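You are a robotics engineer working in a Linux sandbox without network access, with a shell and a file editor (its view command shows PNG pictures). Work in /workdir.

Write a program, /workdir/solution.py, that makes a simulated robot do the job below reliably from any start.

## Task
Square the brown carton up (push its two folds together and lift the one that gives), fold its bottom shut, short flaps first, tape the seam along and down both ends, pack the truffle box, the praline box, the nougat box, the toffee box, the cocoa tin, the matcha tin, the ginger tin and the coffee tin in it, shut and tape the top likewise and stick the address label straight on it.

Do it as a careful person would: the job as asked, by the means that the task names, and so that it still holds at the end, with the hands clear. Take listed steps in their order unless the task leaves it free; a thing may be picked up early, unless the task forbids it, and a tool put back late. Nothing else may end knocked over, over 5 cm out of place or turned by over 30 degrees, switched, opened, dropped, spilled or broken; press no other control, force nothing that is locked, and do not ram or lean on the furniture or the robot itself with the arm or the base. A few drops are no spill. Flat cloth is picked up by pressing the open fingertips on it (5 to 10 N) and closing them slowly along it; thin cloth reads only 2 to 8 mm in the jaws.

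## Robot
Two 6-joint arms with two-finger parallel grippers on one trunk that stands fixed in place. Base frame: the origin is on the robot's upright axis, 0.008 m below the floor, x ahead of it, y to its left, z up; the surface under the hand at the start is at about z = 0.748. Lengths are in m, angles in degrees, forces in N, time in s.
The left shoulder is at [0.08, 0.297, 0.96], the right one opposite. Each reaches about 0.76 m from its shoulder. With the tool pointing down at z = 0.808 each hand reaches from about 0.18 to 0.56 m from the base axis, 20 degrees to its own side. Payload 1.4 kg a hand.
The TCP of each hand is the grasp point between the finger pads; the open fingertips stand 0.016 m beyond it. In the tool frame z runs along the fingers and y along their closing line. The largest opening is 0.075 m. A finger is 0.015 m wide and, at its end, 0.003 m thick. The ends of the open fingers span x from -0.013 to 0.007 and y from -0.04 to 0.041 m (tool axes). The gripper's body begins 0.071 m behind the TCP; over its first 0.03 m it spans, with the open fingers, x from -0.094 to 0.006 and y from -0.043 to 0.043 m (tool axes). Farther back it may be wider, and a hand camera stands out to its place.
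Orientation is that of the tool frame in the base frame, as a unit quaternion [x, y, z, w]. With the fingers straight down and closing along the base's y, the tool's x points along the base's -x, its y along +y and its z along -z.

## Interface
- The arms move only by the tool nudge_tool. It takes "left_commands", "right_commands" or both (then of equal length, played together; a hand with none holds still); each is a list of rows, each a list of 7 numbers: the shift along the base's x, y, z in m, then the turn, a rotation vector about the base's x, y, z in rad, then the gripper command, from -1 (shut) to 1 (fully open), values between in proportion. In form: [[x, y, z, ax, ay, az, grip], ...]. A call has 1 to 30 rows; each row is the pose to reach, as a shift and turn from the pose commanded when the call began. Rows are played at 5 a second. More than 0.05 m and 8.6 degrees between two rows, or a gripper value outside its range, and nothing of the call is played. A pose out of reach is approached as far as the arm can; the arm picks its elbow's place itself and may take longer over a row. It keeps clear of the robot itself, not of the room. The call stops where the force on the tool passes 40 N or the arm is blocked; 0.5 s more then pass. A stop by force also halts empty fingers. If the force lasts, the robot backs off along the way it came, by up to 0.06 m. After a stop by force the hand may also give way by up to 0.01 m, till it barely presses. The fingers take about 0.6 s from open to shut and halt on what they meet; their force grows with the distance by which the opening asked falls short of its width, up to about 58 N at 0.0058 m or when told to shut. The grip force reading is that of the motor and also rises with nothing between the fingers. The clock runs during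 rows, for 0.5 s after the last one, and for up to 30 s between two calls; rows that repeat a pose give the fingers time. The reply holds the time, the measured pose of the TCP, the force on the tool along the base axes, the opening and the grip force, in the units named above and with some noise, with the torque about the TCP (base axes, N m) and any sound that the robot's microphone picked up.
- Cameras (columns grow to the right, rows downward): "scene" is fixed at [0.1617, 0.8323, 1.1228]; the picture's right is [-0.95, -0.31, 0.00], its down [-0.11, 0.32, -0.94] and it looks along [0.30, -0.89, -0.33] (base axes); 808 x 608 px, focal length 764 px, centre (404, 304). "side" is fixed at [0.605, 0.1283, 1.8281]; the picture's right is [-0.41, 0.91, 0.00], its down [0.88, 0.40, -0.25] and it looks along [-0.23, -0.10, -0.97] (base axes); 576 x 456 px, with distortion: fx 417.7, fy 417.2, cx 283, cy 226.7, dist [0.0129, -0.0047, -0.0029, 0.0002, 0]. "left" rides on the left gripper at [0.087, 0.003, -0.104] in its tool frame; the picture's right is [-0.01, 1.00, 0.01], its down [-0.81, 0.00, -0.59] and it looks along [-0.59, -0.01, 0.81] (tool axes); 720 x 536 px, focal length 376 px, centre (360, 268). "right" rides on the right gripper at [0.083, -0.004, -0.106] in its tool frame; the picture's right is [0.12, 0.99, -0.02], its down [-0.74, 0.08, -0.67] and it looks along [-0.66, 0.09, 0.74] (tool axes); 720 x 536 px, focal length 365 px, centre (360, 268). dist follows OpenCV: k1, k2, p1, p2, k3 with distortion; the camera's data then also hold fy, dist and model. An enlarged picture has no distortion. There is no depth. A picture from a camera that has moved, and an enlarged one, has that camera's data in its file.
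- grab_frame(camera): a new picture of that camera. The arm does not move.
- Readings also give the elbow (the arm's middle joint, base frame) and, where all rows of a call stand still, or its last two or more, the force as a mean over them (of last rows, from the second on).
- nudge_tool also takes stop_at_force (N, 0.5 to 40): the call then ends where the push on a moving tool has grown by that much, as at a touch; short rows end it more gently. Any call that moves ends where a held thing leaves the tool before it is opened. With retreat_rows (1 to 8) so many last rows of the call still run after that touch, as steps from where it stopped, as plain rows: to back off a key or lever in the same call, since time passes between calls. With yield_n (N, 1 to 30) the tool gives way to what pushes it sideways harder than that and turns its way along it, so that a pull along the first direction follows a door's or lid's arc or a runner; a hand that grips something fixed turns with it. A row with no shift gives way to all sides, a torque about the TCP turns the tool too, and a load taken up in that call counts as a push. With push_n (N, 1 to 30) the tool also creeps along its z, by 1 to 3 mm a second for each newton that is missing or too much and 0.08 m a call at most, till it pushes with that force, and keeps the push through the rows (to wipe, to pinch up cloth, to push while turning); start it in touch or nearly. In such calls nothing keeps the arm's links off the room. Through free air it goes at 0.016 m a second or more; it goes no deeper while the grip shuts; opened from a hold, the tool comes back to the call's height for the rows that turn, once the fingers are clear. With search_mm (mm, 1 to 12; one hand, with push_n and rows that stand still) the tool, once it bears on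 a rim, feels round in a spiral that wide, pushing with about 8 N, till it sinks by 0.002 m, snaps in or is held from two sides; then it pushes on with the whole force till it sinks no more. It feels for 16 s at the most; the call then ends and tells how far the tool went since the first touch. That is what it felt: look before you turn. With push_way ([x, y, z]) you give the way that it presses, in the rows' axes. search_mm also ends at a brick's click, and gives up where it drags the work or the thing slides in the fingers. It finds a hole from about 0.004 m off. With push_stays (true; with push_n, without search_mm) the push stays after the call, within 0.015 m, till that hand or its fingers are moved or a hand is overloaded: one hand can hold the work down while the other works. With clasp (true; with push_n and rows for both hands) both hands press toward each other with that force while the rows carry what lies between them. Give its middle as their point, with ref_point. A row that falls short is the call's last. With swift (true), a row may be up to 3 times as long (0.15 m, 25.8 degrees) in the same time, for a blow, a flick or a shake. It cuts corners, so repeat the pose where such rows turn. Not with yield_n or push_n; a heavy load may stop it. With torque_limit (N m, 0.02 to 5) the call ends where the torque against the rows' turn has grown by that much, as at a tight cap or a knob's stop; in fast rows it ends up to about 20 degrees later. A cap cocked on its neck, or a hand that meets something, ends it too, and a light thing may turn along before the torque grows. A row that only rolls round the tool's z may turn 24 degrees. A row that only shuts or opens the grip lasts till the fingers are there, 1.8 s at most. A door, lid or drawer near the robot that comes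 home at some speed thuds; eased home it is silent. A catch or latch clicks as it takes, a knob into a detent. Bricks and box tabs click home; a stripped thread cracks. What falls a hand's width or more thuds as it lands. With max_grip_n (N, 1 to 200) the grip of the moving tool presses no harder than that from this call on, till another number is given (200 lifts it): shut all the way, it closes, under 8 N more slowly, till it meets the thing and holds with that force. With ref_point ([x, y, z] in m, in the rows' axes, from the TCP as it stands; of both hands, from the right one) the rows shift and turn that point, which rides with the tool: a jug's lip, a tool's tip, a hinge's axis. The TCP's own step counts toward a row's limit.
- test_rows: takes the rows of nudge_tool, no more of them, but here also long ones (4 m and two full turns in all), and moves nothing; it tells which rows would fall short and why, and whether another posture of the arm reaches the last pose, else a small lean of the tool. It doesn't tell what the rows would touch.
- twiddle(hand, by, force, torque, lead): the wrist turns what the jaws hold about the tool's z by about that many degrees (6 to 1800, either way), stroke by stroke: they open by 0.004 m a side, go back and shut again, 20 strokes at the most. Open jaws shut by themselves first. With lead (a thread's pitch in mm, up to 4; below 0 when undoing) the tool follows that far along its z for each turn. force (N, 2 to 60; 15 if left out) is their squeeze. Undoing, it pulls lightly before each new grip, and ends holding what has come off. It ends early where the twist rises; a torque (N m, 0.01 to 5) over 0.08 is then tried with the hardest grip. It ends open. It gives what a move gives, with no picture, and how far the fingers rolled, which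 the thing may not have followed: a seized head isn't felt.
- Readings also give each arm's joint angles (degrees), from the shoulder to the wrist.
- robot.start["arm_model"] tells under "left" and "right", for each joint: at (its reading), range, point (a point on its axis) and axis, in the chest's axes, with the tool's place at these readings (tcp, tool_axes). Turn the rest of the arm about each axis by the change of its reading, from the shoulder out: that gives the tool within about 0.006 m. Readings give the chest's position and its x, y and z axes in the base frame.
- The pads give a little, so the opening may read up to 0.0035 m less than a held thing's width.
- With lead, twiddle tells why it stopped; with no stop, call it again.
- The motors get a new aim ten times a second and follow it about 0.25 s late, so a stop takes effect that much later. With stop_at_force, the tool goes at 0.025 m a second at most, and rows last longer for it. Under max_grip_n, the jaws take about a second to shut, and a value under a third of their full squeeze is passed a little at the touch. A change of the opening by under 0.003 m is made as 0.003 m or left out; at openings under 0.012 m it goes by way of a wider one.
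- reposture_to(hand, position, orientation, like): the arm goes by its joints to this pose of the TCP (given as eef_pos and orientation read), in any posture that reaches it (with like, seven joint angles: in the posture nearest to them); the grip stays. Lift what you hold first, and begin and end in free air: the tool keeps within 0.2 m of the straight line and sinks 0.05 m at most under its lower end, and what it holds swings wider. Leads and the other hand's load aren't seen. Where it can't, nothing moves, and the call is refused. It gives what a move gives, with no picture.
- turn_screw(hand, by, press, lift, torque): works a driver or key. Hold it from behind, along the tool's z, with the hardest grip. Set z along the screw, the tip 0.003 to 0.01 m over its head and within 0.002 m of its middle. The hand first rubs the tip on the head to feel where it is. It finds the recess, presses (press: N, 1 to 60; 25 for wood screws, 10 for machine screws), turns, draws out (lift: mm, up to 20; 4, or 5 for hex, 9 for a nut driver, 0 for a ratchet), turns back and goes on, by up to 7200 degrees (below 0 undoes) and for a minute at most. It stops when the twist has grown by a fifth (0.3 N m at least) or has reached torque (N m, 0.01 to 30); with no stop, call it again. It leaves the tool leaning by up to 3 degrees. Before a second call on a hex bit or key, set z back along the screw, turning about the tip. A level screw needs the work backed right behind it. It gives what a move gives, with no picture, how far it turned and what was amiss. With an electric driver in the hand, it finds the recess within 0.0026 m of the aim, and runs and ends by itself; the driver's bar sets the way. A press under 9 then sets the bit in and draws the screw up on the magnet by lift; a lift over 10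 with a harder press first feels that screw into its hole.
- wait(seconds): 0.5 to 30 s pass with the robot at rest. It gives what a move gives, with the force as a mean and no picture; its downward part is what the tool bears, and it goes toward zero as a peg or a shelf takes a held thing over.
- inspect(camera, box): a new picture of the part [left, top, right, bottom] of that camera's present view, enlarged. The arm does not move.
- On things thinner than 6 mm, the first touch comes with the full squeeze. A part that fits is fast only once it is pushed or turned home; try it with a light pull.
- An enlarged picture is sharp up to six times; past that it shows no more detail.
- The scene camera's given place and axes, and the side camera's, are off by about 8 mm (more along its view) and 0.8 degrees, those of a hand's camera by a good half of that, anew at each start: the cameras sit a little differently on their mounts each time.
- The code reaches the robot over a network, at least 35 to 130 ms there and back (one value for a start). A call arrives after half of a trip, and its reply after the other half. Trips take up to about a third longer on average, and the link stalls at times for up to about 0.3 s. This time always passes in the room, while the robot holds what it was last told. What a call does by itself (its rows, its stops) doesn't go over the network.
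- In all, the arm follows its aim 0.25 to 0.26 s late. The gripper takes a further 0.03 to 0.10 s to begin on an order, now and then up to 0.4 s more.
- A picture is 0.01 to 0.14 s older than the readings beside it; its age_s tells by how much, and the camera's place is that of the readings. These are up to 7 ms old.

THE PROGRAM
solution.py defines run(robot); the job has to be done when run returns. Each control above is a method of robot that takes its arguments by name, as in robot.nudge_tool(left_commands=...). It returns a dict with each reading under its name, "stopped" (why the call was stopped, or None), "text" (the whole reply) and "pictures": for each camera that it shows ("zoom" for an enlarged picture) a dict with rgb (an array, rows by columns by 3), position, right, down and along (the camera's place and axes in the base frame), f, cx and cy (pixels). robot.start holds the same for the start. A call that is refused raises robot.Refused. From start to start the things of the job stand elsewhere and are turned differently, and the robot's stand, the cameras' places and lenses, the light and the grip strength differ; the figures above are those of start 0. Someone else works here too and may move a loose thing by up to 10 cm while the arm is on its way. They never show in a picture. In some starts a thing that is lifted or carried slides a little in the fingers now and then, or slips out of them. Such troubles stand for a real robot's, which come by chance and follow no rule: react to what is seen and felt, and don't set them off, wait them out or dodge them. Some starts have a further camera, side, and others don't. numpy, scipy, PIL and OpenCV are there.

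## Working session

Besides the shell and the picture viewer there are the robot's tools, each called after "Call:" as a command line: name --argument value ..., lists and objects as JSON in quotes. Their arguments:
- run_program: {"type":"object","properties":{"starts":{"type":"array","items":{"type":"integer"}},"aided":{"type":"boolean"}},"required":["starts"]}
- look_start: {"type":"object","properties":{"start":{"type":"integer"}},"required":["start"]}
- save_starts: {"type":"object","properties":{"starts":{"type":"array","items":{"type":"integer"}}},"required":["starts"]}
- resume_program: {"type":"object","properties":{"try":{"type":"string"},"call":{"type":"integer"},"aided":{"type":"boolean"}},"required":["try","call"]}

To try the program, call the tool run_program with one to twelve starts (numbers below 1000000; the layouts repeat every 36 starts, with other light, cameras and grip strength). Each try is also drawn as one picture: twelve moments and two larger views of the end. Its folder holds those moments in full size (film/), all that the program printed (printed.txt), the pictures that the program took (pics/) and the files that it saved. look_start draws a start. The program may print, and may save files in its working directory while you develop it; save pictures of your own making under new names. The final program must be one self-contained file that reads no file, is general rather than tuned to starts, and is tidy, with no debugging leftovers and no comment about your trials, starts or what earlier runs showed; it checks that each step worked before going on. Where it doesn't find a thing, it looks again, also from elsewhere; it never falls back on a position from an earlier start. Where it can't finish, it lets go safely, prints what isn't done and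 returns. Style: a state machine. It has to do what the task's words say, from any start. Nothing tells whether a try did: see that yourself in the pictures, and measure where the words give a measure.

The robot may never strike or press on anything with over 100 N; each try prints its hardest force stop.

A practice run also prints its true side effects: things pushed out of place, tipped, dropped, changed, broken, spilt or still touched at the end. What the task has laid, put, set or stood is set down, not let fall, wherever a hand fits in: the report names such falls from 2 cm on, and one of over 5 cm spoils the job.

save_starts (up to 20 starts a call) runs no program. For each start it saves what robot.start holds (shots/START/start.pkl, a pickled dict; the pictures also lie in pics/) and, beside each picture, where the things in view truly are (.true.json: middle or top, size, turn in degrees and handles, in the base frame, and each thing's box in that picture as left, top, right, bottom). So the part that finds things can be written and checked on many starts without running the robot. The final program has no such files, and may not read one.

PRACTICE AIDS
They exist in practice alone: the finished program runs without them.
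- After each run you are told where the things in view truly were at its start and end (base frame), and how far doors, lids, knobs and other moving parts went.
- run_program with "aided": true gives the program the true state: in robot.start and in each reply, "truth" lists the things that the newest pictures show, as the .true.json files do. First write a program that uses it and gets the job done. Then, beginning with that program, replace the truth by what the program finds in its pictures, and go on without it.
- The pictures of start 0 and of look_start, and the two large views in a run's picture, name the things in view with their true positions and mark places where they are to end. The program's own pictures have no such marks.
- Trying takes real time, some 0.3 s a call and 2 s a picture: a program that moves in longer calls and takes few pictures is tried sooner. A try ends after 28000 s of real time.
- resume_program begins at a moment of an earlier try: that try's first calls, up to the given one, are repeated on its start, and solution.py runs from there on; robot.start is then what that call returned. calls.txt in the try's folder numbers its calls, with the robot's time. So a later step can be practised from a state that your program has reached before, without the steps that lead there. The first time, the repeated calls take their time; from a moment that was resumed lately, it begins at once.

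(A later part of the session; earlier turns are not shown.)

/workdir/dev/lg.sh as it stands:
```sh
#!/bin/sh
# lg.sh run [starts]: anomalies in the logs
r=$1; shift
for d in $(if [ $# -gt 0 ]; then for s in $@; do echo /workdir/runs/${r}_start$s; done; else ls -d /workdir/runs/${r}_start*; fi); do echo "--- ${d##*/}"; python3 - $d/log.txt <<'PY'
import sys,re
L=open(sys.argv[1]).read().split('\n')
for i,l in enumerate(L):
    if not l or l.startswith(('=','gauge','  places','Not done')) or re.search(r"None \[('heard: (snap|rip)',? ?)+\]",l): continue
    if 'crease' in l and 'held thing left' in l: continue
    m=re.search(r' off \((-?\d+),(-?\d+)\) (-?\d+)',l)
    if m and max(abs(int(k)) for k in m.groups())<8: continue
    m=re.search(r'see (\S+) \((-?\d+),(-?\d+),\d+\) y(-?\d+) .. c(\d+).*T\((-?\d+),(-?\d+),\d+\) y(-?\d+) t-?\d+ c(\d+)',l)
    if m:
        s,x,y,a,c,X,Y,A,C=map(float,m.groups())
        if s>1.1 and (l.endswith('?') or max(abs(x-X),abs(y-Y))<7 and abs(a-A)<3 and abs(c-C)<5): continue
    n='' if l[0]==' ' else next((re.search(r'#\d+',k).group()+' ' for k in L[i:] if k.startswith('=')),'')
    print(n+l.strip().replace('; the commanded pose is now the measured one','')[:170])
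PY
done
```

Call:
run_program --starts '[38,39,40,43,46,47,50,51,52,53]' --aided true

```text
start 38: the program ran to its end; ended at 501 s after 315 calls; force stops 0; side effects: none; picture: runs/090_start38/film.png
truly, at the start (base frame, m): brown carton middle [0.457, 0.132, 0.733], turned -83.0 degrees; truffle box middle [0.674, 0.479, 0.749], turned -23.0 degrees; brown carton inside top [0.413, 0.126, 0.814], turned -83.0 degrees; praline box middle [0.463, 0.288, 0.749], turned -113.0 degrees; nougat box middle [0.532, 0.505, 0.749], turned -26.0 degrees; toffee box middle [0.516, 0.361, 0.749], turned 90.0 degrees; cocoa tin middle [0.671, 0.202, 0.749], turned 92.0 degrees; matcha tin middle [0.431, 0.429, 0.749], turned -12.0 degrees; ginger tin middle [0.613, 0.378, 0.749], turned 166.0 degrees; coffee tin middle [0.773, 0.273, 0.749], turned 63.0 degrees; address label middle [0.428, -0.443, 0.806], turned -114.0 degrees; brown carton back bottom flap middle [0.387, -0.038, 0.742], turned to 0.0 degrees (shut 90.0, open 0.0); brown carton front bottom flap middle [0.367, 0.12, 0.733], turned to 0.0 degrees (shut 90.0, open 0.0); brown carton left bottom flap middle [0.366, 0.156, 0.739], turned to 0.0 degrees (shut 90.0, open 0.0); brown carton back wall middle [0.478, -0.026, 0.742], turned to 178.0 degrees (shut 90.0, open 0.0); brown carton left wall middle [0.453, 0.167, 0.739], turned to 2.0 degrees (shut 90.0, open 0.0)
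truly, at the end (base frame, m): brown carton middle [0.505, 0.037, 0.862], turned 119.0 degrees; truffle box middle [0.674, 0.479, 0.749], turned -23.0 degrees; brown carton inside top [0.434, -0.003, 0.907], turned 119.0 degrees; praline box middle [0.413, 0.514, 0.749], turned -149.0 degrees; nougat box middle [0.532, 0.505, 0.749], turned -26.0 degrees; toffee box middle [0.516, 0.361, 0.749], turned 90.0 degrees; cocoa tin middle [0.671, 0.202, 0.749], turned 92.0 degrees; matcha tin middle [0.431, 0.429, 0.749], turned -12.0 degrees; ginger tin middle [0.613, 0.378, 0.749], turned 166.0 degrees; coffee tin middle [0.773, 0.273, 0.749], turned 63.0 degrees; address label middle [0.428, -0.443, 0.806], turned -114.0 degrees; brown carton right bottom flap middle [0.394, 0.066, 0.909], turned to 90.5 degrees (shut 90.0, open 0.0); brown carton front bottom flap middle [0.48, 0.023, 0.941], turned to 46.2 degrees (shut 90.0, open 0.0); brown carton back bottom flap middle [0.385, -0.023, 0.941], turned to 46.0 degrees (shut 90.0, open 0.0); brown carton right wall middle [0.375, 0.102, 0.862], turned to 87.6 degrees (shut 90.0, open 0.0); brown carton left bottom flap middle [0.471, -0.066, 0.907], turned to 92.5 degrees (shut 90.0, open 0.0)
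truly, parts that move: brown carton back bottom flap turns from 90 (shut) to 0 (open) degrees: 0 at the start, -16 to 89.8 on the way, 46 at the end; brown carton front bottom flap turns from 90 (shut) to 0 (open) degrees: 0 at the start, -1.4 to 90.4 on the way, 46.2 at the end; brown carton left bottom flap turns from 90 (shut) to 0 (open) degrees: 0 at the start, -0.6 to 159 on the way, 92.5 at the end; brown carton back wall turns from 90 (shut) to 0 (open) degrees: 178 at the start, 85.5 to 178 on the way, 92.4 at the end; brown carton left wall turns from 90 (shut) to 0 (open) degrees: 2 at the start, 2 to 135 on the way, 87.5 at the end; brown carton back top flap turns from 90 (shut) to 0 (open) degrees: 0 at the start, 0 to 0 on the way, 0 at the end; brown carton right bottom flap turns from 90 (shut) to 0 (open) degrees: -0 at the start, -0.1 to 155.6 on the way, 90.5 at the end; brown carton right wall turns from 90 (shut) to 0 (open) degrees: 2 at the start, 2 to 129.6 on the way, 87.6 at the end
done 1 {('fold', 1, 0): 1, ('take_stock', 1, 0): 6} 315

start 39: the program ran to its end; ended at 1768 s after 1174 calls; force stops 0; side effects: none; picture: runs/090_start39/film.png
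truly, at the start (base frame, m): brown carton middle [0.409, 0.085, 0.734], turned -81.0 degrees; truffle box middle [0.626, 0.345, 0.75], turned 70.0 degrees; brown carton inside top [0.365, 0.078, 0.816], turned -81.0 degrees; praline box middle [0.269, 0.316, 0.75], turned 162.0 degrees; nougat box middle [0.471, 0.382, 0.75], turned 169.0 degrees; toffee box middle [0.553, 0.255, 0.75], turned 14.0 degrees; cocoa tin middle [0.37, 0.435, 0.751], turned -123.0 degrees; matcha tin middle [0.364, 0.245, 0.751], turned -71.0 degrees; ginger tin middle [0.467, 0.528, 0.751], turned 21.0 degrees; coffee tin middle [0.461, 0.279, 0.751], turned 153.0 degrees; address label middle [0.402, -0.404, 0.808], turned -118.0 degrees; brown carton front bottom flap middle [0.319, 0.07, 0.734], turned to 0.0 degrees (shut 90.0, open 0.0); brown carton left bottom flap middle [0.317, 0.106, 0.741], turned to 0.0 degrees (shut 90.0, open 0.0); brown carton back bottom flap middle [0.344, -0.087, 0.744], turned to 0.0 degrees (shut 90.0, open 0.0); brown carton right bottom flap middle [0.354, -0.121, 0.737], turned to -0.0 degrees (shut 90.0, open 0.0); brown carton left wall middle [0.403, 0.12, 0.741], turned to 2.0 degrees (shut 90.0, open 0.0)
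truly, at the end (base frame, m): brown carton middle [0.409, -0.12, 0.785], turned 130.0 degrees; truffle box middle [0.412, -0.085, 0.756], turned 41.0 degrees; brown carton inside top [0.471, -0.067, 0.74], turned 130.0 degrees; praline box middle [0.495, -0.011, 0.756], turned -138.0 degrees; nougat box middle [0.529, -0.049, 0.757], turned 44.0 degrees; toffee box middle [0.444, -0.123, 0.756], turned -49.0 degrees; cocoa tin middle [0.502, -0.042, 0.793], turned 169.0 degrees; matcha tin middle [0.487, -0.087, 0.757], turned -129.0 degrees; ginger tin middle [0.442, -0.097, 0.793], turned 9.0 degrees; coffee tin middle [0.452, -0.047, 0.757], turned -96.0 degrees; address label middle [0.402, -0.404, 0.808], turned -118.0 degrees; label feeder middle [0.431, -0.42, 0.77], turned -118.0 degrees; brown carton front top flap middle [0.409, -0.12, 0.876], turned to 0.6 degrees (shut 90.0, open 0.0); brown carton left top flap middle [0.52, -0.126, 0.848], turned to 65.8 degrees (shut 90.0, open 0.0); red tape gun middle [0.561, -0.244, 0.761], turned 4.0 degrees; brown carton right top flap middle [0.393, 0.024, 0.872], turned to 0.4 degrees (shut 90.0, open 0.0)
truly, parts that move: brown carton front bottom flap turns from 90 (shut) to 0 (open) degrees: 0 at the start, 0 to 90.4 on the way, 90.1 at the end; brown carton left bottom flap turns from 90 (shut) to 0 (open) degrees: 0 at the start, 0 to 161.6 on the way, 89.7 at the end; brown carton back bottom flap turns from 90 (shut) to 0 (open) degrees: 0 at the start, -13.3 to 90.3 on the way, 90.1 at the end; brown carton right bottom flap turns from 90 (shut) to 0 (open) degrees: -0 at the start, -0.1 to 155.4 on the way, 89.7 at the end; brown carton left wall turns from 90 (shut) to 0 (open) degrees: 2 at the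 start, 2 to 135 on the way, 87.6 at the end; brown carton back wall turns from 90 (shut) to 0 (open) degrees: 178 at the start, 90.3 to 178 on the way, 92.4 at the end; brown carton left top flap turns from 90 (shut) to 0 (open) degrees: 0 at the start, -2.3 to 125.8 on the way, 65.8 at the end; brown carton front top flap turns from 90 (shut) to 0 (open) degrees: 0 at the start, -0.9 to 1.3 on the way, 0.6 at the end
done 4 {('fold', 4, 8): 6} 1174

start 40: the program ran to its end; ended at 874 s after 559 calls; force stops 0; side effects: none; picture: runs/090_start40/film.png
truly, at the start (base frame, m): brown carton middle [0.301, 0.094, 0.746], turned -84.0 degrees; truffle box middle [0.481, 0.352, 0.762], turned -178.0 degrees; brown carton inside top [0.256, 0.089, 0.828], turned -84.0 degrees; praline box middle [0.505, 0.199, 0.762], turned -62.0 degrees; nougat box middle [0.338, 0.275, 0.762], turned -19.0 degrees; toffee box middle [0.587, 0.025, 0.762], turned 1.0 degrees; cocoa tin middle [0.219, 0.486, 0.763], turned -165.0 degrees; matcha tin middle [0.244, 0.326, 0.763], turned 145.0 degrees; ginger tin middle [0.319, 0.452, 0.763], turned -37.0 degrees; coffee tin middle [0.584, 0.222, 0.763], turned 26.0 degrees; address label middle [0.561, -0.49, 0.819], turned -95.0 degrees; brown carton back wall middle [0.318, -0.065, 0.756], turned to 178.0 degrees (shut 90.0, open 0.0); brown carton back bottom flap middle [0.227, -0.075, 0.756], turned to 0.0 degrees (shut 90.0, open 0.0); brown carton front bottom flap middle [0.21, 0.084, 0.746], turned to 0.0 degrees (shut 90.0, open 0.0); brown carton left wall middle [0.297, 0.129, 0.753], turned to 2.0 degrees (shut 90.0, open 0.0); brown carton left bottom flap middle [0.21, 0.12, 0.753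], turned to 0.0 degrees (shut 90.0, open 0.0)
truly, at the end (base frame, m): brown carton middle [0.409, 0.107, 0.746], turned -87.0 degrees; truffle box middle [0.286, 0.509, 0.762], turned 164.0 degrees; brown carton inside top [0.364, 0.105, 0.828], turned -87.0 degrees; praline box middle [0.378, 0.513, 0.762], turned -56.0 degrees; nougat box middle [0.404, 0.424, 0.762], turned -70.0 degrees; toffee box middle [0.476, 0.466, 0.762], turned 22.0 degrees; cocoa tin middle [0.219, 0.486, 0.763], turned -165.0 degrees; matcha tin middle [0.244, 0.326, 0.763], turned 145.0 degrees; ginger tin middle [0.319, 0.452, 0.763], turned -37.0 degrees; coffee tin middle [0.507, 0.394, 0.763], turned 33.0 degrees; address label middle [0.561, -0.49, 0.819], turned -95.0 degrees; brown carton left bottom flap middle [0.316, 0.191, 0.824], turned to 0.3 degrees (shut 90.0, open 0.0); brown carton left wall middle [0.404, 0.196, 0.824], turned to 69.3 degrees (shut 90.0, open 0.0); red tape gun middle [0.488, -0.304, 0.773], turned 39.0 degrees; brown carton left top flap middle [0.491, 0.2, 0.824], turned to 0.0 degrees (shut 90.0, open 0.0); label feeder middle [0.594, -0.492, 0.782], turned -95.0 degrees
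truly, parts that move: brown carton back wall turns from 90 (shut) to 0 (open) degrees: 178 at the start, 108.3 to 178 on the way, 110.7 at the end; brown carton back bottom flap turns from 90 (shut) to 0 (open) degrees: 0 at the start, 0 to 1.2 on the way, 1.2 at the end; brown carton front bottom flap turns from 90 (shut) to 0 (open) degrees: 0 at the start, 0 to 0 on the way, 0 at the end; brown carton left wall turns from 90 (shut) to 0 (open) degrees: 2 at the start, 2 to 129.4 on the way, 69.3 at the end; brown carton left bottom flap turns from 90 (shut) to 0 (open) degrees: 0 at the start, 0 to 0.4 on the way, 0.3 at the end; brown carton back top flap turns from 90 (shut) to 0 (open) degrees: 0 at the start, 0 to 1.2 on the way, 1.2 at the end; brown carton left top flap turns from 90 (shut) to 0 (open) degrees: 0 at the start, 0 to 0 on the way, 0 at the end; brown carton front top flap turns from 90 (shut) to 0 (open) degrees: 0 at the start, 0 to 0.1 on the way, 0.1 at the end
done 0 {('stand', 0, 0): 6} 559

start 43: the program ran to its end; ended at 1543 s after 935 calls; force stops 0; side effects: none; picture: runs/090_start43/film.png
truly, at the start (base frame, m): brown carton middle [0.381, -0.001, 0.742], turned -94.0 degrees; truffle box middle [0.674, 0.153, 0.758], turned 167.0 degrees; brown carton inside top [0.336, 0.002, 0.824], turned -94.0 degrees; praline box middle [0.503, 0.156, 0.758], turned -96.0 degrees; nougat box middle [0.436, 0.255, 0.758], turned -73.0 degrees; toffee box middle [0.352, 0.26, 0.758], turned 101.0 degrees; cocoa tin middle [0.524, 0.266, 0.759], turned -10.0 degrees; matcha tin middle [0.577, 0.128, 0.759], turned -74.0 degrees; ginger tin middle [0.581, 0.327, 0.759], turned -170.0 degrees; coffee tin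 middle [0.663, 0.321, 0.759], turned 106.0 degrees; address label middle [0.433, -0.543, 0.815], turned -126.0 degrees; brown carton back bottom flap middle [0.278, -0.154, 0.752], turned to 0.0 degrees (shut 90.0, open 0.0); brown carton front bottom flap middle [0.29, 0.005, 0.742], turned to 0.0 degrees (shut 90.0, open 0.0); brown carton left bottom flap middle [0.296, 0.04, 0.749], turned to 0.0 degrees (shut 90.0, open 0.0); brown carton right bottom flap middle [0.28, -0.189, 0.745], turned to -0.0 degrees (shut 90.0, open 0.0); brown carton back wall middle [0.369, -0.161, 0.752], turned to 178.0 degrees (shut 90.0, open 0.0)
truly, at the end (base frame, m): brown carton middle [0.428, -0.179, 0.793], turned 132.0 degrees; truffle box middle [0.511, -0.064, 0.764], turned -136.0 degrees; brown carton inside top [0.489, -0.125, 0.748], turned 132.0 degrees; praline box middle [0.549, -0.106, 0.765], turned -138.0 degrees; nougat box middle [0.464, -0.181, 0.764], turned -138.0 degrees; toffee box middle [0.439, -0.136, 0.764], turned -137.0 degrees; cocoa tin middle [0.458, -0.151, 0.801], turned 38.0 degrees; matcha tin middle [0.477, -0.098, 0.765], turned 61.0 degrees; ginger tin middle [0.506, -0.139, 0.765], turned 146.0 degrees; coffee tin middle [0.518, -0.093, 0.801], turned -11.0 degrees; address label middle [0.456, -0.153, 0.845], turned 42.0 degrees; red tape gun middle [0.433, -0.361, 0.769], turned -17.0 degrees; label feeder middle [0.459, -0.562, 0.778], turned -126.0 degrees; brown carton front top flap middle [0.459, -0.152, 0.843], turned to 90.3 degrees (shut 90.0, open 0.0); brown carton left top flap middle [0.537, -0.18, 0.838], turned to 92.0 degrees (shut 90.0, open 0.0); brown carton left wall middle [0.565, -0.209, 0.793], turned to 87.6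 degrees (shut 90.0, open 0.0)
truly, parts that move: brown carton back bottom flap turns from 90 (shut) to 0 (open) degrees: 0 at the start, -19.4 to 90.3 on the way, 90 at the end; brown carton front bottom flap turns from 90 (shut) to 0 (open) degrees: 0 at the start, 0 to 90.3 on the way, 90 at the end; brown carton left bottom flap turns from 90 (shut) to 0 (open) degrees: 0 at the start, -0.2 to 159.8 on the way, 89.7 at the end; brown carton right bottom flap turns from 90 (shut) to 0 (open) degrees: -0 at the start, -0.1 to 154.3 on the way, 89.8 at the end; brown carton back wall turns from 90 (shut) to 0 (open) degrees: 178 at the start, 85.8 to 178 on the way, 92.4 at the end; brown carton right wall turns from 90 (shut) to 0 (open) degrees: 2 at the start, 2 to 131 on the way, 87.6 at the end; brown carton back top flap turns from 90 (shut) to 0 (open) degrees: 0 at the start, -12.5 to 90.4 on the way, 90.4 at the end; brown carton right top flap turns from 90 (shut) to 0 (open) degrees: -0 at the start, -0 to 164.6 on the way, 95.5 at the end
done 7 {('fold', 1, 0): 1} 935

start 46: the program ran to its end; ended at 545 s after 357 calls; force stops 0; side effects: order gun is still touched; picture: runs/090_start46/film.png
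truly, at the start (base frame, m): brown carton middle [0.46, 0.055, 0.749], turned -106.0 degrees; truffle box middle [0.579, 0.232, 0.765], turned -113.0 degrees; brown carton inside top [0.417, 0.067, 0.831], turned -106.0 degrees; praline box middle [0.667, 0.122, 0.765], turned 25.0 degrees; nougat box middle [0.604, 0.381, 0.765], turned 164.0 degrees; toffee box middle [0.453, 0.398, 0.765], turned -33.0 degrees; cocoa tin middle [0.467, 0.235, 0.766], turned 67.0 degrees; matcha tin middle [0.664, 0.214, 0.766], turned 126.0 degrees; ginger tin middle [0.639, -0.02, 0.766], turned 118.0 degrees; coffee tin middle [0.536, 0.469, 0.766], turned -29.0 degrees; address label middle [0.586, -0.502, 0.822], turned -94.0 degrees; brown carton back bottom flap middle [0.328, -0.073, 0.759], turned to 0.0 degrees (shut 90.0, open 0.0); brown carton front bottom flap middle [0.373, 0.081, 0.749], turned to 0.0 degrees (shut 90.0, open 0.0); brown carton back wall middle [0.415, -0.099, 0.759], turned to 178.0 degrees (shut 90.0, open 0.0); brown carton left bottom flap middle [0.386, 0.113, 0.756], turned to 0.0 degrees (shut 90.0, open 0.0); brown carton left wall middle [0.47, 0.089, 0.756], turned to 2.0 degrees (shut 90.0, open 0.0)
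truly, at the end (base frame, m): brown carton middle [0.5, -0.073, 0.879], turned 141.0 degrees; truffle box middle [0.579, 0.232, 0.765], turned -113.0 degrees; brown carton inside top [0.448, -0.136, 0.923], turned 141.0 degrees; praline box middle [0.667, 0.122, 0.765], turned 25.0 degrees; nougat box middle [0.604, 0.381, 0.765], turned 164.0 degrees; toffee box middle [0.453, 0.398, 0.765], turned -33.0 degrees; cocoa tin middle [0.374, 0.485, 0.766], turned 97.0 degrees; matcha tin middle [0.664, 0.214, 0.766], turned 126.0 degrees; ginger tin middle [0.368, 0.36, 0.766], turned 132.0 degrees; coffee tin middle [0.536, 0.469, 0.766], turned -29.0 degrees; address label middle [0.586, -0.502, 0.822], turned -94.0 degrees; red tape gun middle [0.432, -0.636, 0.814], turned 20.0 degrees; brown carton right bottom flap middle [0.386, -0.088, 0.926], turned to 89.4 degrees (shut 90.0, open 0.0); brown carton right wall middle [0.355, -0.061, 0.879], turned to 87.6 degrees (shut 90.0, open 0.0); brown carton front bottom flap middle [0.48, -0.098, 0.955], turned to 51.9 degrees (shut 90.0, open 0.0); brown carton back bottom flap middle [0.412, -0.171, 0.954], turned to 52.9 degrees (shut 90.0, open 0.0)
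truly, parts that move: brown carton back bottom flap turns from 90 (shut) to 0 (open) degrees: 0 at the start, -17.4 to 90.3 on the way, 52.9 at the end; brown carton front bottom flap turns from 90 (shut) to 0 (open) degrees: 0 at the start, 0 to 90.3 on the way, 51.9 at the end; brown carton back wall turns from 90 (shut) to 0 (open) degrees: 178 at the start, 50.1 to 178 on the way, 92.4 at the end; brown carton left bottom flap turns from 90 (shut) to 0 (open) degrees: 0 at the start, -0.6 to 159.5 on the way, 92.1 at the end; brown carton left wall turns from 90 (shut) to 0 (open) degrees: 2 at the start, 2 to 135 on the way, 87.6 at the end; brown carton back top flap turns from 90 (shut) to 0 (open) degrees: 0 at the start, 0 to 0 on the way, 0 at the end; brown carton right wall turns from 90 (shut) to 0 (open) degrees: 2 at the start, 2 to 129.9 on the way, 87.6 at the end; brown carton right top flap turns from 90 (shut) to 0 (open) degrees: -0 at the start, -0 to -0 on the way, -0 at the end
done 2 {('prepare', 0, 0): 1, ('tape', 2, 0): 1, ('check_tape', 2, 0): 5} 357

start 47: the program ran to its end; ended at 223 s after 145 calls; force stops 0; side effects: none; picture: runs/090_start47/film.png
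truly, at the start (base frame, m): brown carton middle [0.445, 0.038, 0.742], turned -58.0 degrees; truffle box middle [0.548, 0.347, 0.759], turned -94.0 degrees; brown carton inside top [0.407, 0.015, 0.824], turned -58.0 degrees; praline box middle [0.689, 0.426, 0.759], turned -59.0 degrees; nougat box middle [0.347, 0.268, 0.759], turned 143.0 degrees; toffee box middle [0.678, 0.21, 0.759], turned 73.0 degrees; cocoa tin middle [0.502, 0.237, 0.759], turned -22.0 degrees; matcha tin middle [0.703, 0.059, 0.759], turned 21.0 degrees; ginger tin middle [0.473, 0.487, 0.759], turned 123.0 degrees; coffee tin middle [0.608, 0.159, 0.759], turned 38.0 degrees; address label middle [0.676, -0.488, 0.816], turned -64.0 degrees; brown carton left bottom flap middle [0.352, 0.022, 0.749], turned to 0.0 degrees (shut 90.0, open 0.0); brown carton front bottom flap middle [0.367, -0.01, 0.742], turned to 0.0 degrees (shut 90.0, open 0.0); brown carton left wall middle [0.426, 0.068, 0.749], turned to 2.0 degrees (shut 90.0, open 0.0); brown carton back bottom flap middle [0.451, -0.146, 0.752], turned to 0.0 degrees (shut 90.0, open 0.0); brown carton left top flap middle [0.501, 0.114, 0.749], turned to 0.0 degrees (shut 90.0, open 0.0)
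truly, at the end (base frame, m): brown carton middle [0.409, 0.0, 0.85], turned -89.0 degrees; truffle box middle [0.548, 0.347, 0.759], turned -94.0 degrees; praline box middle [0.689, 0.426, 0.759], turned -59.0 degrees; nougat box middle [0.347, 0.268, 0.759], turned 143.0 degrees; toffee box middle [0.678, 0.21, 0.759], turned 73.0 degrees; cocoa tin middle [0.502, 0.237, 0.759], turned -22.0 degrees; matcha tin middle [0.703, 0.059, 0.759], turned 21.0 degrees; ginger tin middle [0.473, 0.487, 0.759], turned 123.0 degrees; coffee tin middle [0.608, 0.159, 0.759], turned 38.0 degrees; address label middle [0.676, -0.488, 0.816], turned -64.0 degrees; brown carton back wall middle [0.411, -0.163, 0.852], turned to 112.0 degrees (shut 90.0, open 0.0); brown carton back top flap middle [0.502, -0.162, 0.852], turned to 0.1 degrees (shut 90.0, open 0.0); brown carton back bottom flap middle [0.32, -0.164, 0.852], turned to 0.1 degrees (shut 90.0, open 0.0); brown carton left wall middle [0.409, -0.038, 0.959], turned to 68.0 degrees (shut 90.0, open 0.0); brown carton left top flap middle [0.497, -0.037, 0.959], turned to 0.2 degrees (shut 90.0, open 0.0); brown carton left bottom flap middle [0.322, -0.04, 0.959], turned to 0.1 degrees (shut 90.0, open 0.0)
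truly, parts that move: brown carton left bottom flap turns from 90 (shut) to 0 (open) degrees: 0 at the start, 0 to 0.1 on the way, 0.1 at the end; brown carton front bottom flap turns from 90 (shut) to 0 (open) degrees: 0 at the start, 0 to 0 on the way, 0 at the end; brown carton left wall turns from 90 (shut) to 0 (open) degrees: 2 at the start, 2 to 135 on the way, 68 at the end; brown carton back bottom flap turns from 90 (shut) to 0 (open) degrees: 0 at the start, 0 to 0.1 on the way, 0.1 at the end; brown carton left top flap turns from 90 (shut) to 0 (open) degrees: 0 at the start, 0 to 0.2 on the way, 0.2 at the end; brown carton right bottom flap turns from 90 (shut) to 0 (open) degrees: -0 at the start, -0 to -0 on the way, 0 at the end; brown carton back wall turns from 90 (shut) to 0 (open) degrees: 178 at the start, 45.4 to 178 on the way, 112 at the end; brown carton right wall turns from 90 (shut) to 0 (open) degrees: 2 at the start, 2 to 135 on the way, 129.4 at the end
done 0 {('square', 0, 0): 1, ('take_stock', 0, 0): 6} 145

start 50: the program ran to its end; ended at 366 s after 232 calls; force stops 0; side effects: none; picture: runs/090_start50/film.png
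truly, at the start (base frame, m): brown carton middle [0.361, -0.04, 0.734], turned -95.0 degrees; truffle box middle [0.33, 0.18, 0.75], turned -170.0 degrees; brown carton inside top [0.317, -0.037, 0.816], turned -95.0 degrees; praline box middle [0.499, 0.298, 0.75], turned 22.0 degrees; nougat box middle [0.629, 0.147, 0.75], turned 110.0 degrees; toffee box middle [0.556, 0.201, 0.75], turned 126.0 degrees; cocoa tin middle [0.455, 0.203, 0.751], turned 30.0 degrees; matcha tin middle [0.408, 0.385, 0.751], turned -54.0 degrees; ginger tin middle [0.581, -0.011, 0.751], turned -101.0 degrees; coffee tin middle [0.458, 0.125, 0.751], turned 52.0 degrees; address label middle [0.329, -0.555, 0.807], turned -100.0 degrees; brown carton left wall middle [0.364, -0.005, 0.741], turned to 2.0 degrees (shut 90.0, open 0.0); brown carton front bottom flap middle [0.27, -0.033, 0.734], turned to 0.0 degrees (shut 90.0, open 0.0); brown carton left bottom flap middle [0.277, 0.002, 0.741], turned to 0.0 degrees (shut 90.0, open 0.0); brown carton back wall middle [0.348, -0.2, 0.744], turned to 178.0 degrees (shut 90.0, open 0.0); brown carton back bottom flap middle [0.257, -0.192, 0.744], turned to 0.0 degrees (shut 90.0, open 0.0)
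truly, at the end (base frame, m): brown carton middle [0.361, -0.04, 0.734], turned -95.0 degrees; truffle box middle [0.321, 0.354, 0.75], turned -170.0 degrees; brown carton inside top [0.317, -0.037, 0.816], turned -95.0 degrees; praline box middle [0.499, 0.298, 0.75], turned 22.0 degrees; nougat box middle [0.629, 0.147, 0.75], turned 110.0 degrees; toffee box middle [0.556, 0.201, 0.75], turned 126.0 degrees; cocoa tin middle [0.296, 0.262, 0.751], turned 19.0 degrees; matcha tin middle [0.408, 0.385, 0.751], turned -54.0 degrees; ginger tin middle [0.322, 0.443, 0.751], turned -75.0 degrees; coffee tin middle [0.374, 0.276, 0.751], turned 44.0 degrees; address label middle [0.329, -0.555, 0.807], turned -100.0 degrees; label feeder middle [0.361, -0.56, 0.77], turned -100.0 degrees; brown carton right wall middle [0.345, -0.235, 0.737], turned to 2.0 degrees (shut 90.0, open 0.0); brown carton right bottom flap middle [0.258, -0.227, 0.737], turned to -0.0 degrees (shut 90.0, open 0.0); red tape gun middle [0.485, -0.57, 0.76], turned -64.0 degrees; brown carton back wall middle [0.348, -0.2, 0.744], turned to 178.0 degrees (shut 90.0, open 0.0)
truly, parts that move: brown carton left wall turns from 90 (shut) to 0 (open) degrees: 2 at the start, 2 to 2 on the way, 2 at the end; brown carton front bottom flap turns from 90 (shut) to 0 (open) degrees: 0 at the start, 0 to 0 on the way, 0 at the end; brown carton left bottom flap turns from 90 (shut) to 0 (open) degrees: 0 at the start, 0 to 0 on the way, 0 at the end; brown carton back wall turns from 90 (shut) to 0 (open) degrees: 178 at the start, 178 to 178 on the way, 178 at the end; brown carton back bottom flap turns from 90 (shut) to 0 (open) degrees: 0 at the start, 0 to 0 on the way, 0 at the end; brown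 carton right bottom flap turns from 90 (shut) to 0 (open) degrees: -0 at the start, -0 to -0 on the way, -0 at the end; brown carton right wall turns from 90 (shut) to 0 (open) degrees: 2 at the start, 2 to 2 on the way, 2 at the end; brown carton back top flap turns from 90 (shut) to 0 (open) degrees: 0 at the start, 0 to 0 on the way, 0 at the end
done 0 {('prepare', 0, 0): 6} 232

start 51: the program ran to its end; ended at 1975 s after 1301 calls; force stops 1, the hardest at 51 N; side effects: none; picture: runs/090_start51/film.png
truly, at the start (base frame, m): brown carton middle [0.489, 0.029, 0.735], turned -80.0 degrees; truffle box middle [0.711, 0.058, 0.752], turned 112.0 degrees; brown carton inside top [0.445, 0.021, 0.817], turned -80.0 degrees; praline box middle [0.6, 0.382, 0.752], turned 154.0 degrees; nougat box middle [0.51, 0.219, 0.752], turned -12.0 degrees; toffee box middle [0.386, 0.269, 0.752], turned -41.0 degrees; cocoa tin middle [0.695, 0.206, 0.752], turned -115.0 degrees; matcha tin middle [0.776, 0.2, 0.752], turned 170.0 degrees; ginger tin middle [0.42, 0.415, 0.752], turned -55.0 degrees; coffee tin middle [0.481, 0.341, 0.752], turned 147.0 degrees; address label middle [0.571, -0.49, 0.809], turned -83.0 degrees; brown carton front bottom flap middle [0.399, 0.013, 0.735], turned to 0.0 degrees (shut 90.0, open 0.0); brown carton left bottom flap middle [0.397, 0.048, 0.742], turned to 0.0 degrees (shut 90.0, open 0.0); brown carton back bottom flap middle [0.428, -0.144, 0.745], turned to 0.0 degrees (shut 90.0, open 0.0); brown carton right bottom flap middle [0.438, -0.178, 0.738], turned to -0.0 degrees (shut 90.0, open 0.0); brown carton left wall middle [0.483, 0.064, 0.742], turned to 2.0 degrees (shut 90.0, open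 0.0)
truly, at the end (base frame, m): brown carton middle [0.6, 0.006, 0.786], turned -39.0 degrees; truffle box middle [0.54, -0.124, 0.758], turned 141.0 degrees; brown carton inside top [0.549, -0.058, 0.742], turned -39.0 degrees; praline box middle [0.564, -0.003, 0.758], turned -128.0 degrees; nougat box middle [0.61, -0.036, 0.759], turned -128.0 degrees; toffee box middle [0.495, -0.088, 0.758], turned 51.0 degrees; cocoa tin middle [0.521, -0.093, 0.794], turned -63.0 degrees; matcha tin middle [0.572, -0.027, 0.794], turned 42.0 degrees; ginger tin middle [0.527, -0.049, 0.758], turned 84.0 degrees; coffee tin middle [0.566, -0.085, 0.758], turned 105.0 degrees; address label middle [0.571, -0.49, 0.809], turned -83.0 degrees; brown carton back top flap middle [0.499, -0.124, 0.877], turned to -0.6 degrees (shut 90.0, open 0.0); brown carton left top flap middle [0.491, -0.01, 0.829], turned to 95.0 degrees (shut 90.0, open 0.0); brown carton front top flap middle [0.601, 0.006, 0.878], turned to -1.1 degrees (shut 90.0, open 0.0); brown carton back wall middle [0.5, -0.124, 0.786], turned to 91.3 degrees (shut 90.0, open 0.0); brown carton left wall middle [0.459, 0.015, 0.786], turned to 88.7 degrees (shut 90.0, open 0.0)
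truly, parts that move: brown carton front bottom flap turns from 90 (shut) to 0 (open) degrees: 0 at the start, -1.5 to 90.3 on the way, 90.1 at the end; brown carton left bottom flap turns from 90 (shut) to 0 (open) degrees: 0 at the start, -0.1 to 154.8 on the way, 89.7 at the end; brown carton back bottom flap turns from 90 (shut) to 0 (open) degrees: 0 at the start, -17.5 to 90.4 on the way, 90 at the end; brown carton right bottom flap turns from 90 (shut) to 0 (open) degrees: -0 at the start, -0.6 to 160.9 on the way, 89.7 at the end; brown carton left wall turns from 90 (shut) to 0 (open) degrees: 2 at the start, 2 to 126.5 on the way, 88.7 at the end; brown carton back wall turns from 90 (shut) to 0 (open) degrees: 178 at the start, 84.8 to 178 on the way, 91.3 at the end; brown carton right wall turns from 90 (shut) to 0 (open) degrees: 2 at the start, 2 to 135 on the way, 88.7 at the end; brown carton left top flap turns from 90 (shut) to 0 (open) degrees: 0 at the start, -0.4 to 167.6 on the way, 95 at the end
done 4 {('pack', 3, 2): 1, ('pack', 3, 3): 1, ('fold', 4, 8): 5} 1301

start 52: the program ran to its end; ended at 1502 s after 925 calls; force stops 0; side effects: none; picture: runs/090_start52/film.png
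truly, at the start (base frame, m): brown carton middle [0.524, 0.122, 0.732], turned -88.0 degrees; truffle box middle [0.633, 0.481, 0.748], turned 115.0 degrees; brown carton inside top [0.479, 0.12, 0.814], turned -88.0 degrees; praline box middle [0.325, 0.273, 0.748], turned 4.0 degrees; nougat box middle [0.494, 0.364, 0.748], turned -11.0 degrees; toffee box middle [0.394, 0.357, 0.748], turned 31.0 degrees; cocoa tin middle [0.636, 0.35, 0.749], turned 40.0 degrees; matcha tin middle [0.447, 0.525, 0.749], turned 150.0 degrees; ginger tin middle [0.331, 0.178, 0.749], turned 91.0 degrees; coffee tin middle [0.318, 0.484, 0.749], turned -8.0 degrees; address label middle [0.513, -0.418, 0.805], turned -68.0 degrees; brown carton back bottom flap middle [0.438, -0.041, 0.741], turned to 0.0 degrees (shut 90.0, open 0.0); brown carton right bottom flap middle [0.443, -0.076, 0.735], turned to -0.0 degrees (shut 90.0, open 0.0); brown carton front bottom flap middle [0.433, 0.119, 0.732], turned to 0.0 degrees (shut 90.0, open 0.0); brown carton left bottom flap middle [0.435, 0.154, 0.739], turned to 0.0 degrees (shut 90.0, open 0.0); brown carton back wall middle [0.529, -0.038, 0.741], turned to 178.0 degrees (shut 90.0, open 0.0)
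truly, at the end (base frame, m): brown carton middle [0.407, -0.096, 0.783], turned 132.0 degrees; truffle box middle [0.491, 0.017, 0.754], turned -140.0 degrees; brown carton inside top [0.468, -0.042, 0.738], turned 132.0 degrees; praline box middle [0.405, -0.056, 0.755], turned 132.0 degrees; nougat box middle [0.438, -0.093, 0.754], turned -138.0 degrees; toffee box middle [0.524, -0.022, 0.754], turned -50.0 degrees; cocoa tin middle [0.491, -0.008, 0.79], turned -32.0 degrees; matcha tin middle [0.438, -0.07, 0.79], turned 138.0 degrees; ginger tin middle [0.48, -0.057, 0.754], turned 40.0 degrees; coffee tin middle [0.447, -0.02, 0.755], turned 121.0 degrees; address label middle [0.437, -0.071, 0.835], turned 41.0 degrees; label feeder middle [0.544, -0.406, 0.768], turned -68.0 degrees; red tape gun middle [0.505, -0.231, 0.759], turned 3.0 degrees; brown carton front top flap middle [0.437, -0.069, 0.833], turned to 90.3 degrees (shut 90.0, open 0.0); brown carton left top flap middle [0.515, -0.098, 0.826], turned to 94.7 degrees (shut 90.0, open 0.0); brown carton left wall middle [0.543, -0.127, 0.783], turned to 87.6 degrees (shut 90.0, open 0.0)
truly, parts that move: brown carton back bottom flap turns from 90 (shut) to 0 (open) degrees: 0 at the start, -12.2 to 90.3 on the way, 90 at the end; brown carton right bottom flap turns from 90 (shut) to 0 (open) degrees: -0 at the start, -0.2 to 157 on the way, 89.7 at the end; brown carton front bottom flap turns from 90 (shut) to 0 (open) degrees: 0 at the start, 0 to 90.4 on the way, 90 at the end; brown carton left bottom flap turns from 90 (shut) to 0 (open) degrees: 0 at the start, -0.9 to 159.9 on the way, 89.7 at the end; brown carton back wall turns from 90 (shut) to 0 (open) degrees: 178 at the start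, 86.6 to 178 on the way, 92.4 at the end; brown carton left wall turns from 90 (shut) to 0 (open) degrees: 2 at the start, 2 to 135 on the way, 87.6 at the end; brown carton right wall turns from 90 (shut) to 0 (open) degrees: 2 at the start, 2 to 129.9 on the way, 87.6 at the end; brown carton left top flap turns from 90 (shut) to 0 (open) degrees: 0 at the start, -3 to 163.4 on the way, 94.7 at the end
done 7 {('pack', 3, 3): 1} 925

start 53: the program ran to its end; ended at 1462 s after 899 calls; force stops 0; side effects: none; picture: runs/090_start53/film.png
truly, at the start (base frame, m): brown carton middle [0.413, 0.167, 0.748], turned -93.0 degrees; truffle box middle [0.431, 0.367, 0.765], turned 62.0 degrees; brown carton inside top [0.369, 0.169, 0.83], turned -93.0 degrees; praline box middle [0.475, 0.581, 0.765], turned -74.0 degrees; nougat box middle [0.336, 0.454, 0.765], turned 69.0 degrees; toffee box middle [0.558, 0.425, 0.765], turned 17.0 degrees; cocoa tin middle [0.62, 0.54, 0.765], turned 155.0 degrees; matcha tin middle [0.289, 0.508, 0.765], turned -33.0 degrees; ginger tin middle [0.623, 0.29, 0.765], turned -167.0 degrees; coffee tin middle [0.443, 0.471, 0.765], turned 75.0 degrees; address label middle [0.5, -0.354, 0.822], turned -88.0 degrees; brown carton back bottom flap middle [0.315, 0.011, 0.758], turned to 0.0 degrees (shut 90.0, open 0.0); brown carton right bottom flap middle [0.317, -0.024, 0.751], turned to -0.0 degrees (shut 90.0, open 0.0); brown carton back wall middle [0.406, 0.007, 0.758], turned to 178.0 degrees (shut 90.0, open 0.0); brown carton front bottom flap middle [0.322, 0.171, 0.748], turned to 0.0 degrees (shut 90.0, open 0.0); brown carton left bottom flap middle [0.327, 0.206, 0.755], turned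 to 0.0 degrees (shut 90.0, open 0.0)
truly, at the end (base frame, m): brown carton middle [0.394, -0.127, 0.799], turned 136.0 degrees; praline box middle [0.505, -0.043, 0.771], turned -132.0 degrees; nougat box middle [0.466, -0.006, 0.771], turned -131.0 degrees; toffee box middle [0.426, -0.123, 0.77], turned -44.0 degrees; cocoa tin middle [0.43, -0.047, 0.771], turned -76.0 degrees; matcha tin middle [0.465, -0.082, 0.771], turned -128.0 degrees; ginger tin middle [0.477, -0.038, 0.807], turned 130.0 degrees; address label middle [0.422, -0.104, 0.852], turned 46.0 degrees; label feeder middle [0.533, -0.352, 0.784], turned -88.0 degrees; brown carton front top flap middle [0.422, -0.098, 0.85], turned to 90.2 degrees (shut 90.0, open 0.0); brown carton left top flap middle [0.502, -0.12, 0.845], turned to 91.1 degrees (shut 90.0, open 0.0); brown carton left wall middle [0.533, -0.147, 0.799], turned to 87.6 degrees (shut 90.0, open 0.0); brown carton front bottom flap middle [0.422, -0.098, 0.748], turned to 90.0 degrees (shut 90.0, open 0.0); brown carton left bottom flap middle [0.502, -0.12, 0.752], turned to 89.7 degrees (shut 90.0, open 0.0)
truly, parts that move: brown carton back bottom flap turns from 90 (shut) to 0 (open) degrees: 0 at the start, -12.8 to 90.3 on the way, 90 at the end; brown carton right bottom flap turns from 90 (shut) to 0 (open) degrees: -0 at the start, -0 to 152 on the way, 89.7 at the end; brown carton back wall turns from 90 (shut) to 0 (open) degrees: 178 at the start, 50.9 to 178 on the way, 92.4 at the end; brown carton front bottom flap turns from 90 (shut) to 0 (open) degrees: 0 at the start, 0 to 90.3 on the way, 90 at the end; brown carton left bottom flap turns from 90 (shut) to 0 (open) degrees: 0 at the start, -0.1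 to 158.5 on the way, 89.7 at the end; brown carton back top flap turns from 90 (shut) to 0 (open) degrees: 0 at the start, -14.2 to 90.3 on the way, 90.3 at the end; brown carton right wall turns from 90 (shut) to 0 (open) degrees: 2 at the start, 2 to 129.1 on the way, 87.6 at the end; brown carton right top flap turns from 90 (shut) to 0 (open) degrees: -0 at the start, -0 to 163.4 on the way, 94.5 at the end
done 7 {} 899
```

```bash
cd /workdir; dev/lg.sh 090
```

```text
--- 090_start38
#249 see 0.89 (397,-24,82) y-61 LY c85 f93/93/47/59 | T(454,-81,131) y-61 t90 c88 f92/46/46/92?
#249 fold: the carton is not to be made out
#260 see 0.89 (399,-32,82) y-61 LY c81 f93/93/51/57 | T(454,-81,131) y-61 t90 c88 f92/46/46/92?
#260 take_stock: the carton is not to be made out
#271 see 0.89 (395,-26,82) y-61 LY c84 f93/93/51/58 | T(454,-81,131) y-61 t90 c88 f92/46/46/92?
#271 take_stock: the carton is not to be made out
#282 see 0.85 (402,-22,83) y-55 LY c82 f93/93/48/46 | T(454,-81,131) y-61 t90 c88 f92/46/46/92?
#282 take_stock: the carton is not to be made out
#293 see 0.90 (395,-26,83) y-61 LY c85 f93/93/51/58 | T(454,-81,131) y-61 t90 c88 f92/46/46/92?
#293 take_stock: the carton is not to be made out
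#304 see 0.88 (410,-27,82) y-61 LY c78 f93/93/52/50 | T(454,-81,131) y-61 t90 c88 f92/46/46/92?
#304 take_stock: the carton is not to be made out
#315 see 0.89 (395,-26,83) y-61 LY c85 f93/93/51/58 | T(454,-81,131) y-61 t90 c88 f92/46/46/92?
#315 take_stock: the carton is not to be made out
--- 090_start39
#391 bare 0 facing 0.51
#711 CONF 1.13 (504,-114,53) y-42 UP c90 f68/1/-3/-3 | T(499,-120,53) y-44 t90 c88 f66/0/-1/-3?
#711 fold: the carton has shifted
#723 CONF 1.14 (504,-114,53) y-42 UP c90 f68/1/-3/-3 | T(499,-120,53) y-44 t90 c88 f66/0/-1/-3?
#723 fold: the carton has shifted
#735 CONF 1.13 (504,-115,53) y-42 UP c90 f71/1/-3/-2 | T(499,-120,53) y-44 t90 c88 f66/0/-1/-3?
#735 fold: the carton has shifted
#747 CONF 1.14 (504,-115,53) y-42 UP c90 f69/1/-3/-2 | T(499,-120,53) y-44 t90 c88 f66/0/-1/-3?
#747 fold: the carton has shifted
#759 CONF 1.14 (504,-115,53) y-42 UP c90 f68/1/-3/-2 | T(499,-120,53) y-44 t90 c88 f66/0/-1/-3?
#759 fold: the carton has shifted
#771 CONF 1.13 (504,-115,53) y-42 UP c90 f68/1/-3/-2 | T(499,-120,53) y-44 t90 c88 f66/0/-1/-3?
#771 fold: the carton has shifted
--- 090_start40
#504 stand: there is no headway
#511 stand: there is no headway
#518 stand: there is no headway
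#525 stand: there is no headway
#532 stand: there is no headway
#539 stand: there is no headway
--- 090_start43
#282 see 0.80 (403,8,131) y-70 UP c85 f93/93/52/47 | T(430,-63,145) y-67 t88 c88 f-1/46/0/93?
#282 fold: the carton is not to be made out
#369 bare 0 facing 0.49
#443 see 1.10 (522,-95,83) y-70 LY c90 f-1/1/2/1 | T(523,-96,84) y-71 t0 c88 f-1/0/0/1?
#870 bare 0 facing 0.59
The carton is packed, taped and labelled.
--- 090_start46
#53 prepare: the cocoa tin was not where it had been
#301 tape: the tape does not run
#312 check_tape: something lies where the tape gun is to go
#322 check_tape: something lies where the tape gun is to go
#333 check_tape: something lies where the tape gun is to go
#345 check_tape: something lies where the tape gun is to go
#357 check_tape: something lies where the tape gun is to go
--- 090_start47
#79 square: the right hand does not reach [ 0.553 -0.147  0.894]
#90 see 0.85 (381,-124,131) y2 UP c96 f-1/-2/0/-1 | T(402,-80,110) y-89 t68 c68 f0/0/0/0
#90 take_stock: the carton is not to be made out
#101 see 0.85 (373,-132,130) y1 UP c91 f-0/-2/-1/-1 | T(402,-80,110) y-89 t68 c68 f0/0/0/0
#101 take_stock: the carton is not to be made out
#112 see 0.84 (377,-129,130) y5 UP c93 f-0/-2/-1/-0 | T(402,-80,110) y-89 t68 c68 f0/0/0/0
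#112 take_stock: the carton is not to be made out
#123 see 0.80 (383,-137,131) y-25 UP c71 f-2/-4/-0/-1 | T(402,-80,110) y-89 t68 c68 f0/0/0/0
#123 take_stock: the carton is not to be made out
#134 see 0.85 (381,-124,131) y2 UP c96 f-1/-2/1/-0 | T(402,-80,110) y-89 t68 c68 f0/0/0/0
#134 take_stock: the carton is not to be made out
#145 see 0.86 (375,-127,131) y4 UP c91 f-0/-1/2/-1 | T(402,-80,110) y-89 t68 c68 f0/0/0/0
#145 take_stock: the carton is not to be made out
--- 090_start50
#61 ginger tin off (-3,-13) 0
#83 prepare: something lies where the tape gun is to go
#105 cocoa tin off (1,-8) 0
not found tape gun
not found tape gun
not found tape gun
#131 tape gun off (0,183) 46
#131 prepare: the tape gun is not to be found
not found tape gun
not found tape gun
not found tape gun
#153 tape gun off (0,183) 46
#153 prepare: the tape gun is not to be found
not found tape gun
not found tape gun
not found tape gun
#175 tape gun off (0,183) 46
#175 prepare: the tape gun is not to be found
not found tape gun
not found tape gun
not found tape gun
#197 tape gun off (0,183) 46
#197 prepare: the tape gun is not to be found
not found tape gun
not found tape gun
not found tape gun
#219 tape gun off (0,183) 46
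#219 prepare: the tape gun is not to be found
--- 090_start51
#352 bare 0 facing 0.51
#356 praline box off (8,-4) -0
#431 matcha tin off (4,-8) 0
#440 matcha tin off (8,-5) 0
#495 see 1.08 (513,-98,83) y-75 LY c90 f-1/1/2/3 | T(529,-92,148) y-74 t180 c88 f1/-0/0/1?
#594 pack: something lies where the nougat box is to go
#643 pack: the truffle box has shifted
#806 see 1.04 (480,-119,53) y-46 UP c90 f1/-2/-0/0 | T(477,-119,52) y-46 t90 c88 f-1/-0/-1/0
#881 see 1.09 (482,-111,53) y-48 UP c90 f78/93/-1/0 | T(482,-113,52) y-48 t90 c88 f78/96/-1/0
!! 887 bend.travel out of reach ['left hand out of reach, approached as far as the arm can: row 21 (row 21: the arm would me']
!! 889 bend.settle out of reach ['left hand out of reach, approached as far as the arm can: row 1 (row 1: the arm would meet']
#892 CONF 0.89 (485,-113,54) y-48 UP c90 f78/93/-2/-1 | T(482,-113,52) y-48 t90 c88 f78/96/-2/0?
#892 fold: the carton has shifted
#901 see 1.10 (481,-108,52) y-48 UP c90 f78/93/-1/-0 | T(482,-112,52) y-48 t90 c88 f78/96/-1/0
#911 CONF 0.90 (484,-113,54) y-48 UP c90 f78/93/-1/-1 | T(482,-112,52) y-48 t90 c88 f77/96/-2/0?
#911 fold: the carton has shifted
!! 912 step.draw_back out of reach ['right hand out of reach, approached as far as the arm can: row 1 (row 1: the arm would mee']
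#921 see 1.08 (481,-108,52) y-48 UP c90 f78/93/-1/-0 | T(482,-112,52) y-48 t90 c88 f77/96/-2/0
!! 928 bend.travel out of reach ['left hand out of reach, approached as far as the arm can: row 22 (row 22: the arm would me']
!! 930 bend.settle out of reach ['left hand out of reach, approached as far as the arm can: row 1 (row 1: the arm would meet']
#933 CONF 0.89 (484,-113,54) y-48 UP c90 f78/93/-2/-0 | T(482,-112,52) y-48 t90 c88 f77/96/-2/0?
#933 fold: the carton has shifted
#942 see 1.09 (481,-108,52) y-48 UP c90 f78/93/-1/-0 | T(482,-112,52) y-48 t90 c88 f77/96/-1/0
#962 see 1.09 (492,-102,53) y-43 UP c90 f78/93/2/-2 | T(491,-104,52) y-42 t90 c88 f78/96/1/-1
#981 see 1.09 (492,-101,53) y-43 UP c90 f79/93/3/-2 | T(491,-104,52) y-42 t90 c88 f78/96/1/-1
#1000 see 1.09 (492,-101,53) y-43 UP c90 f79/93/2/-2 | T(492,-104,52) y-42 t90 c88 f78/96/1/-1
#1019 see 1.10 (493,-101,53) y-42 UP c90 f79/93/2/-2 | T(492,-104,52) y-42 t90 c88 f78/96/1/-1
#1039 see 1.09 (493,-101,53) y-42 UP c90 f79/93/2/-1 | T(492,-104,52) y-42 t90 c88 f78/96/1/-1
#1057 see 1.09 (493,-101,53) y-42 UP c90 f80/93/2/-1 | T(492,-103,52) y-42 t90 c88 f78/96/1/-1
!! 1157 fold.bend stopped in row 3 (left hand): the force on the tool passed its limit at 51 N (the readings are from after the stop) ['stopped in row 3 (left hand): the 
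#1294 fold: there is no headway
#1301 fold: there is no headway
--- 090_start52
#316 bare 0 facing 0.47
#492 CONF 1.16 (405,35,54) y-113 UP c90 f0/-0/1/-2 | T(405,36,52) y-113 t90 c88 f-1/0/1/-2
#492 pack: the carton has shifted
#842 bare 0 facing 0.62
#908 see 1.10 (458,-43,53) y-49 UP c90 f90/90/87/92 | T(473,-82,52) y-49 t90 c88 f95/96/90/90?
The carton is packed, taped and labelled.
--- 090_start53
#338 bare 0 facing 0.44
#342 cocoa tin off (9,-1) 0
#818 bare 0 facing 0.39
#867 see 1.09 (493,-135,54) y-41 UP c90 f90/90/88/89 | T(495,-134,52) y-41 t90 c88 f91/94/90/90?
#871 see 1.08 (492,-135,54) y-41 UP c90 f90/90/88/88 | T(495,-134,52) y-41 t90 c88 f91/94/90/90?
#884 see 1.09 (442,-70,53) y-44 UP c90 f90/90/88/89 | T(466,-99,52) y-44 t90 c88 f91/94/90/90?
The carton is packed, taped and labelled.
```

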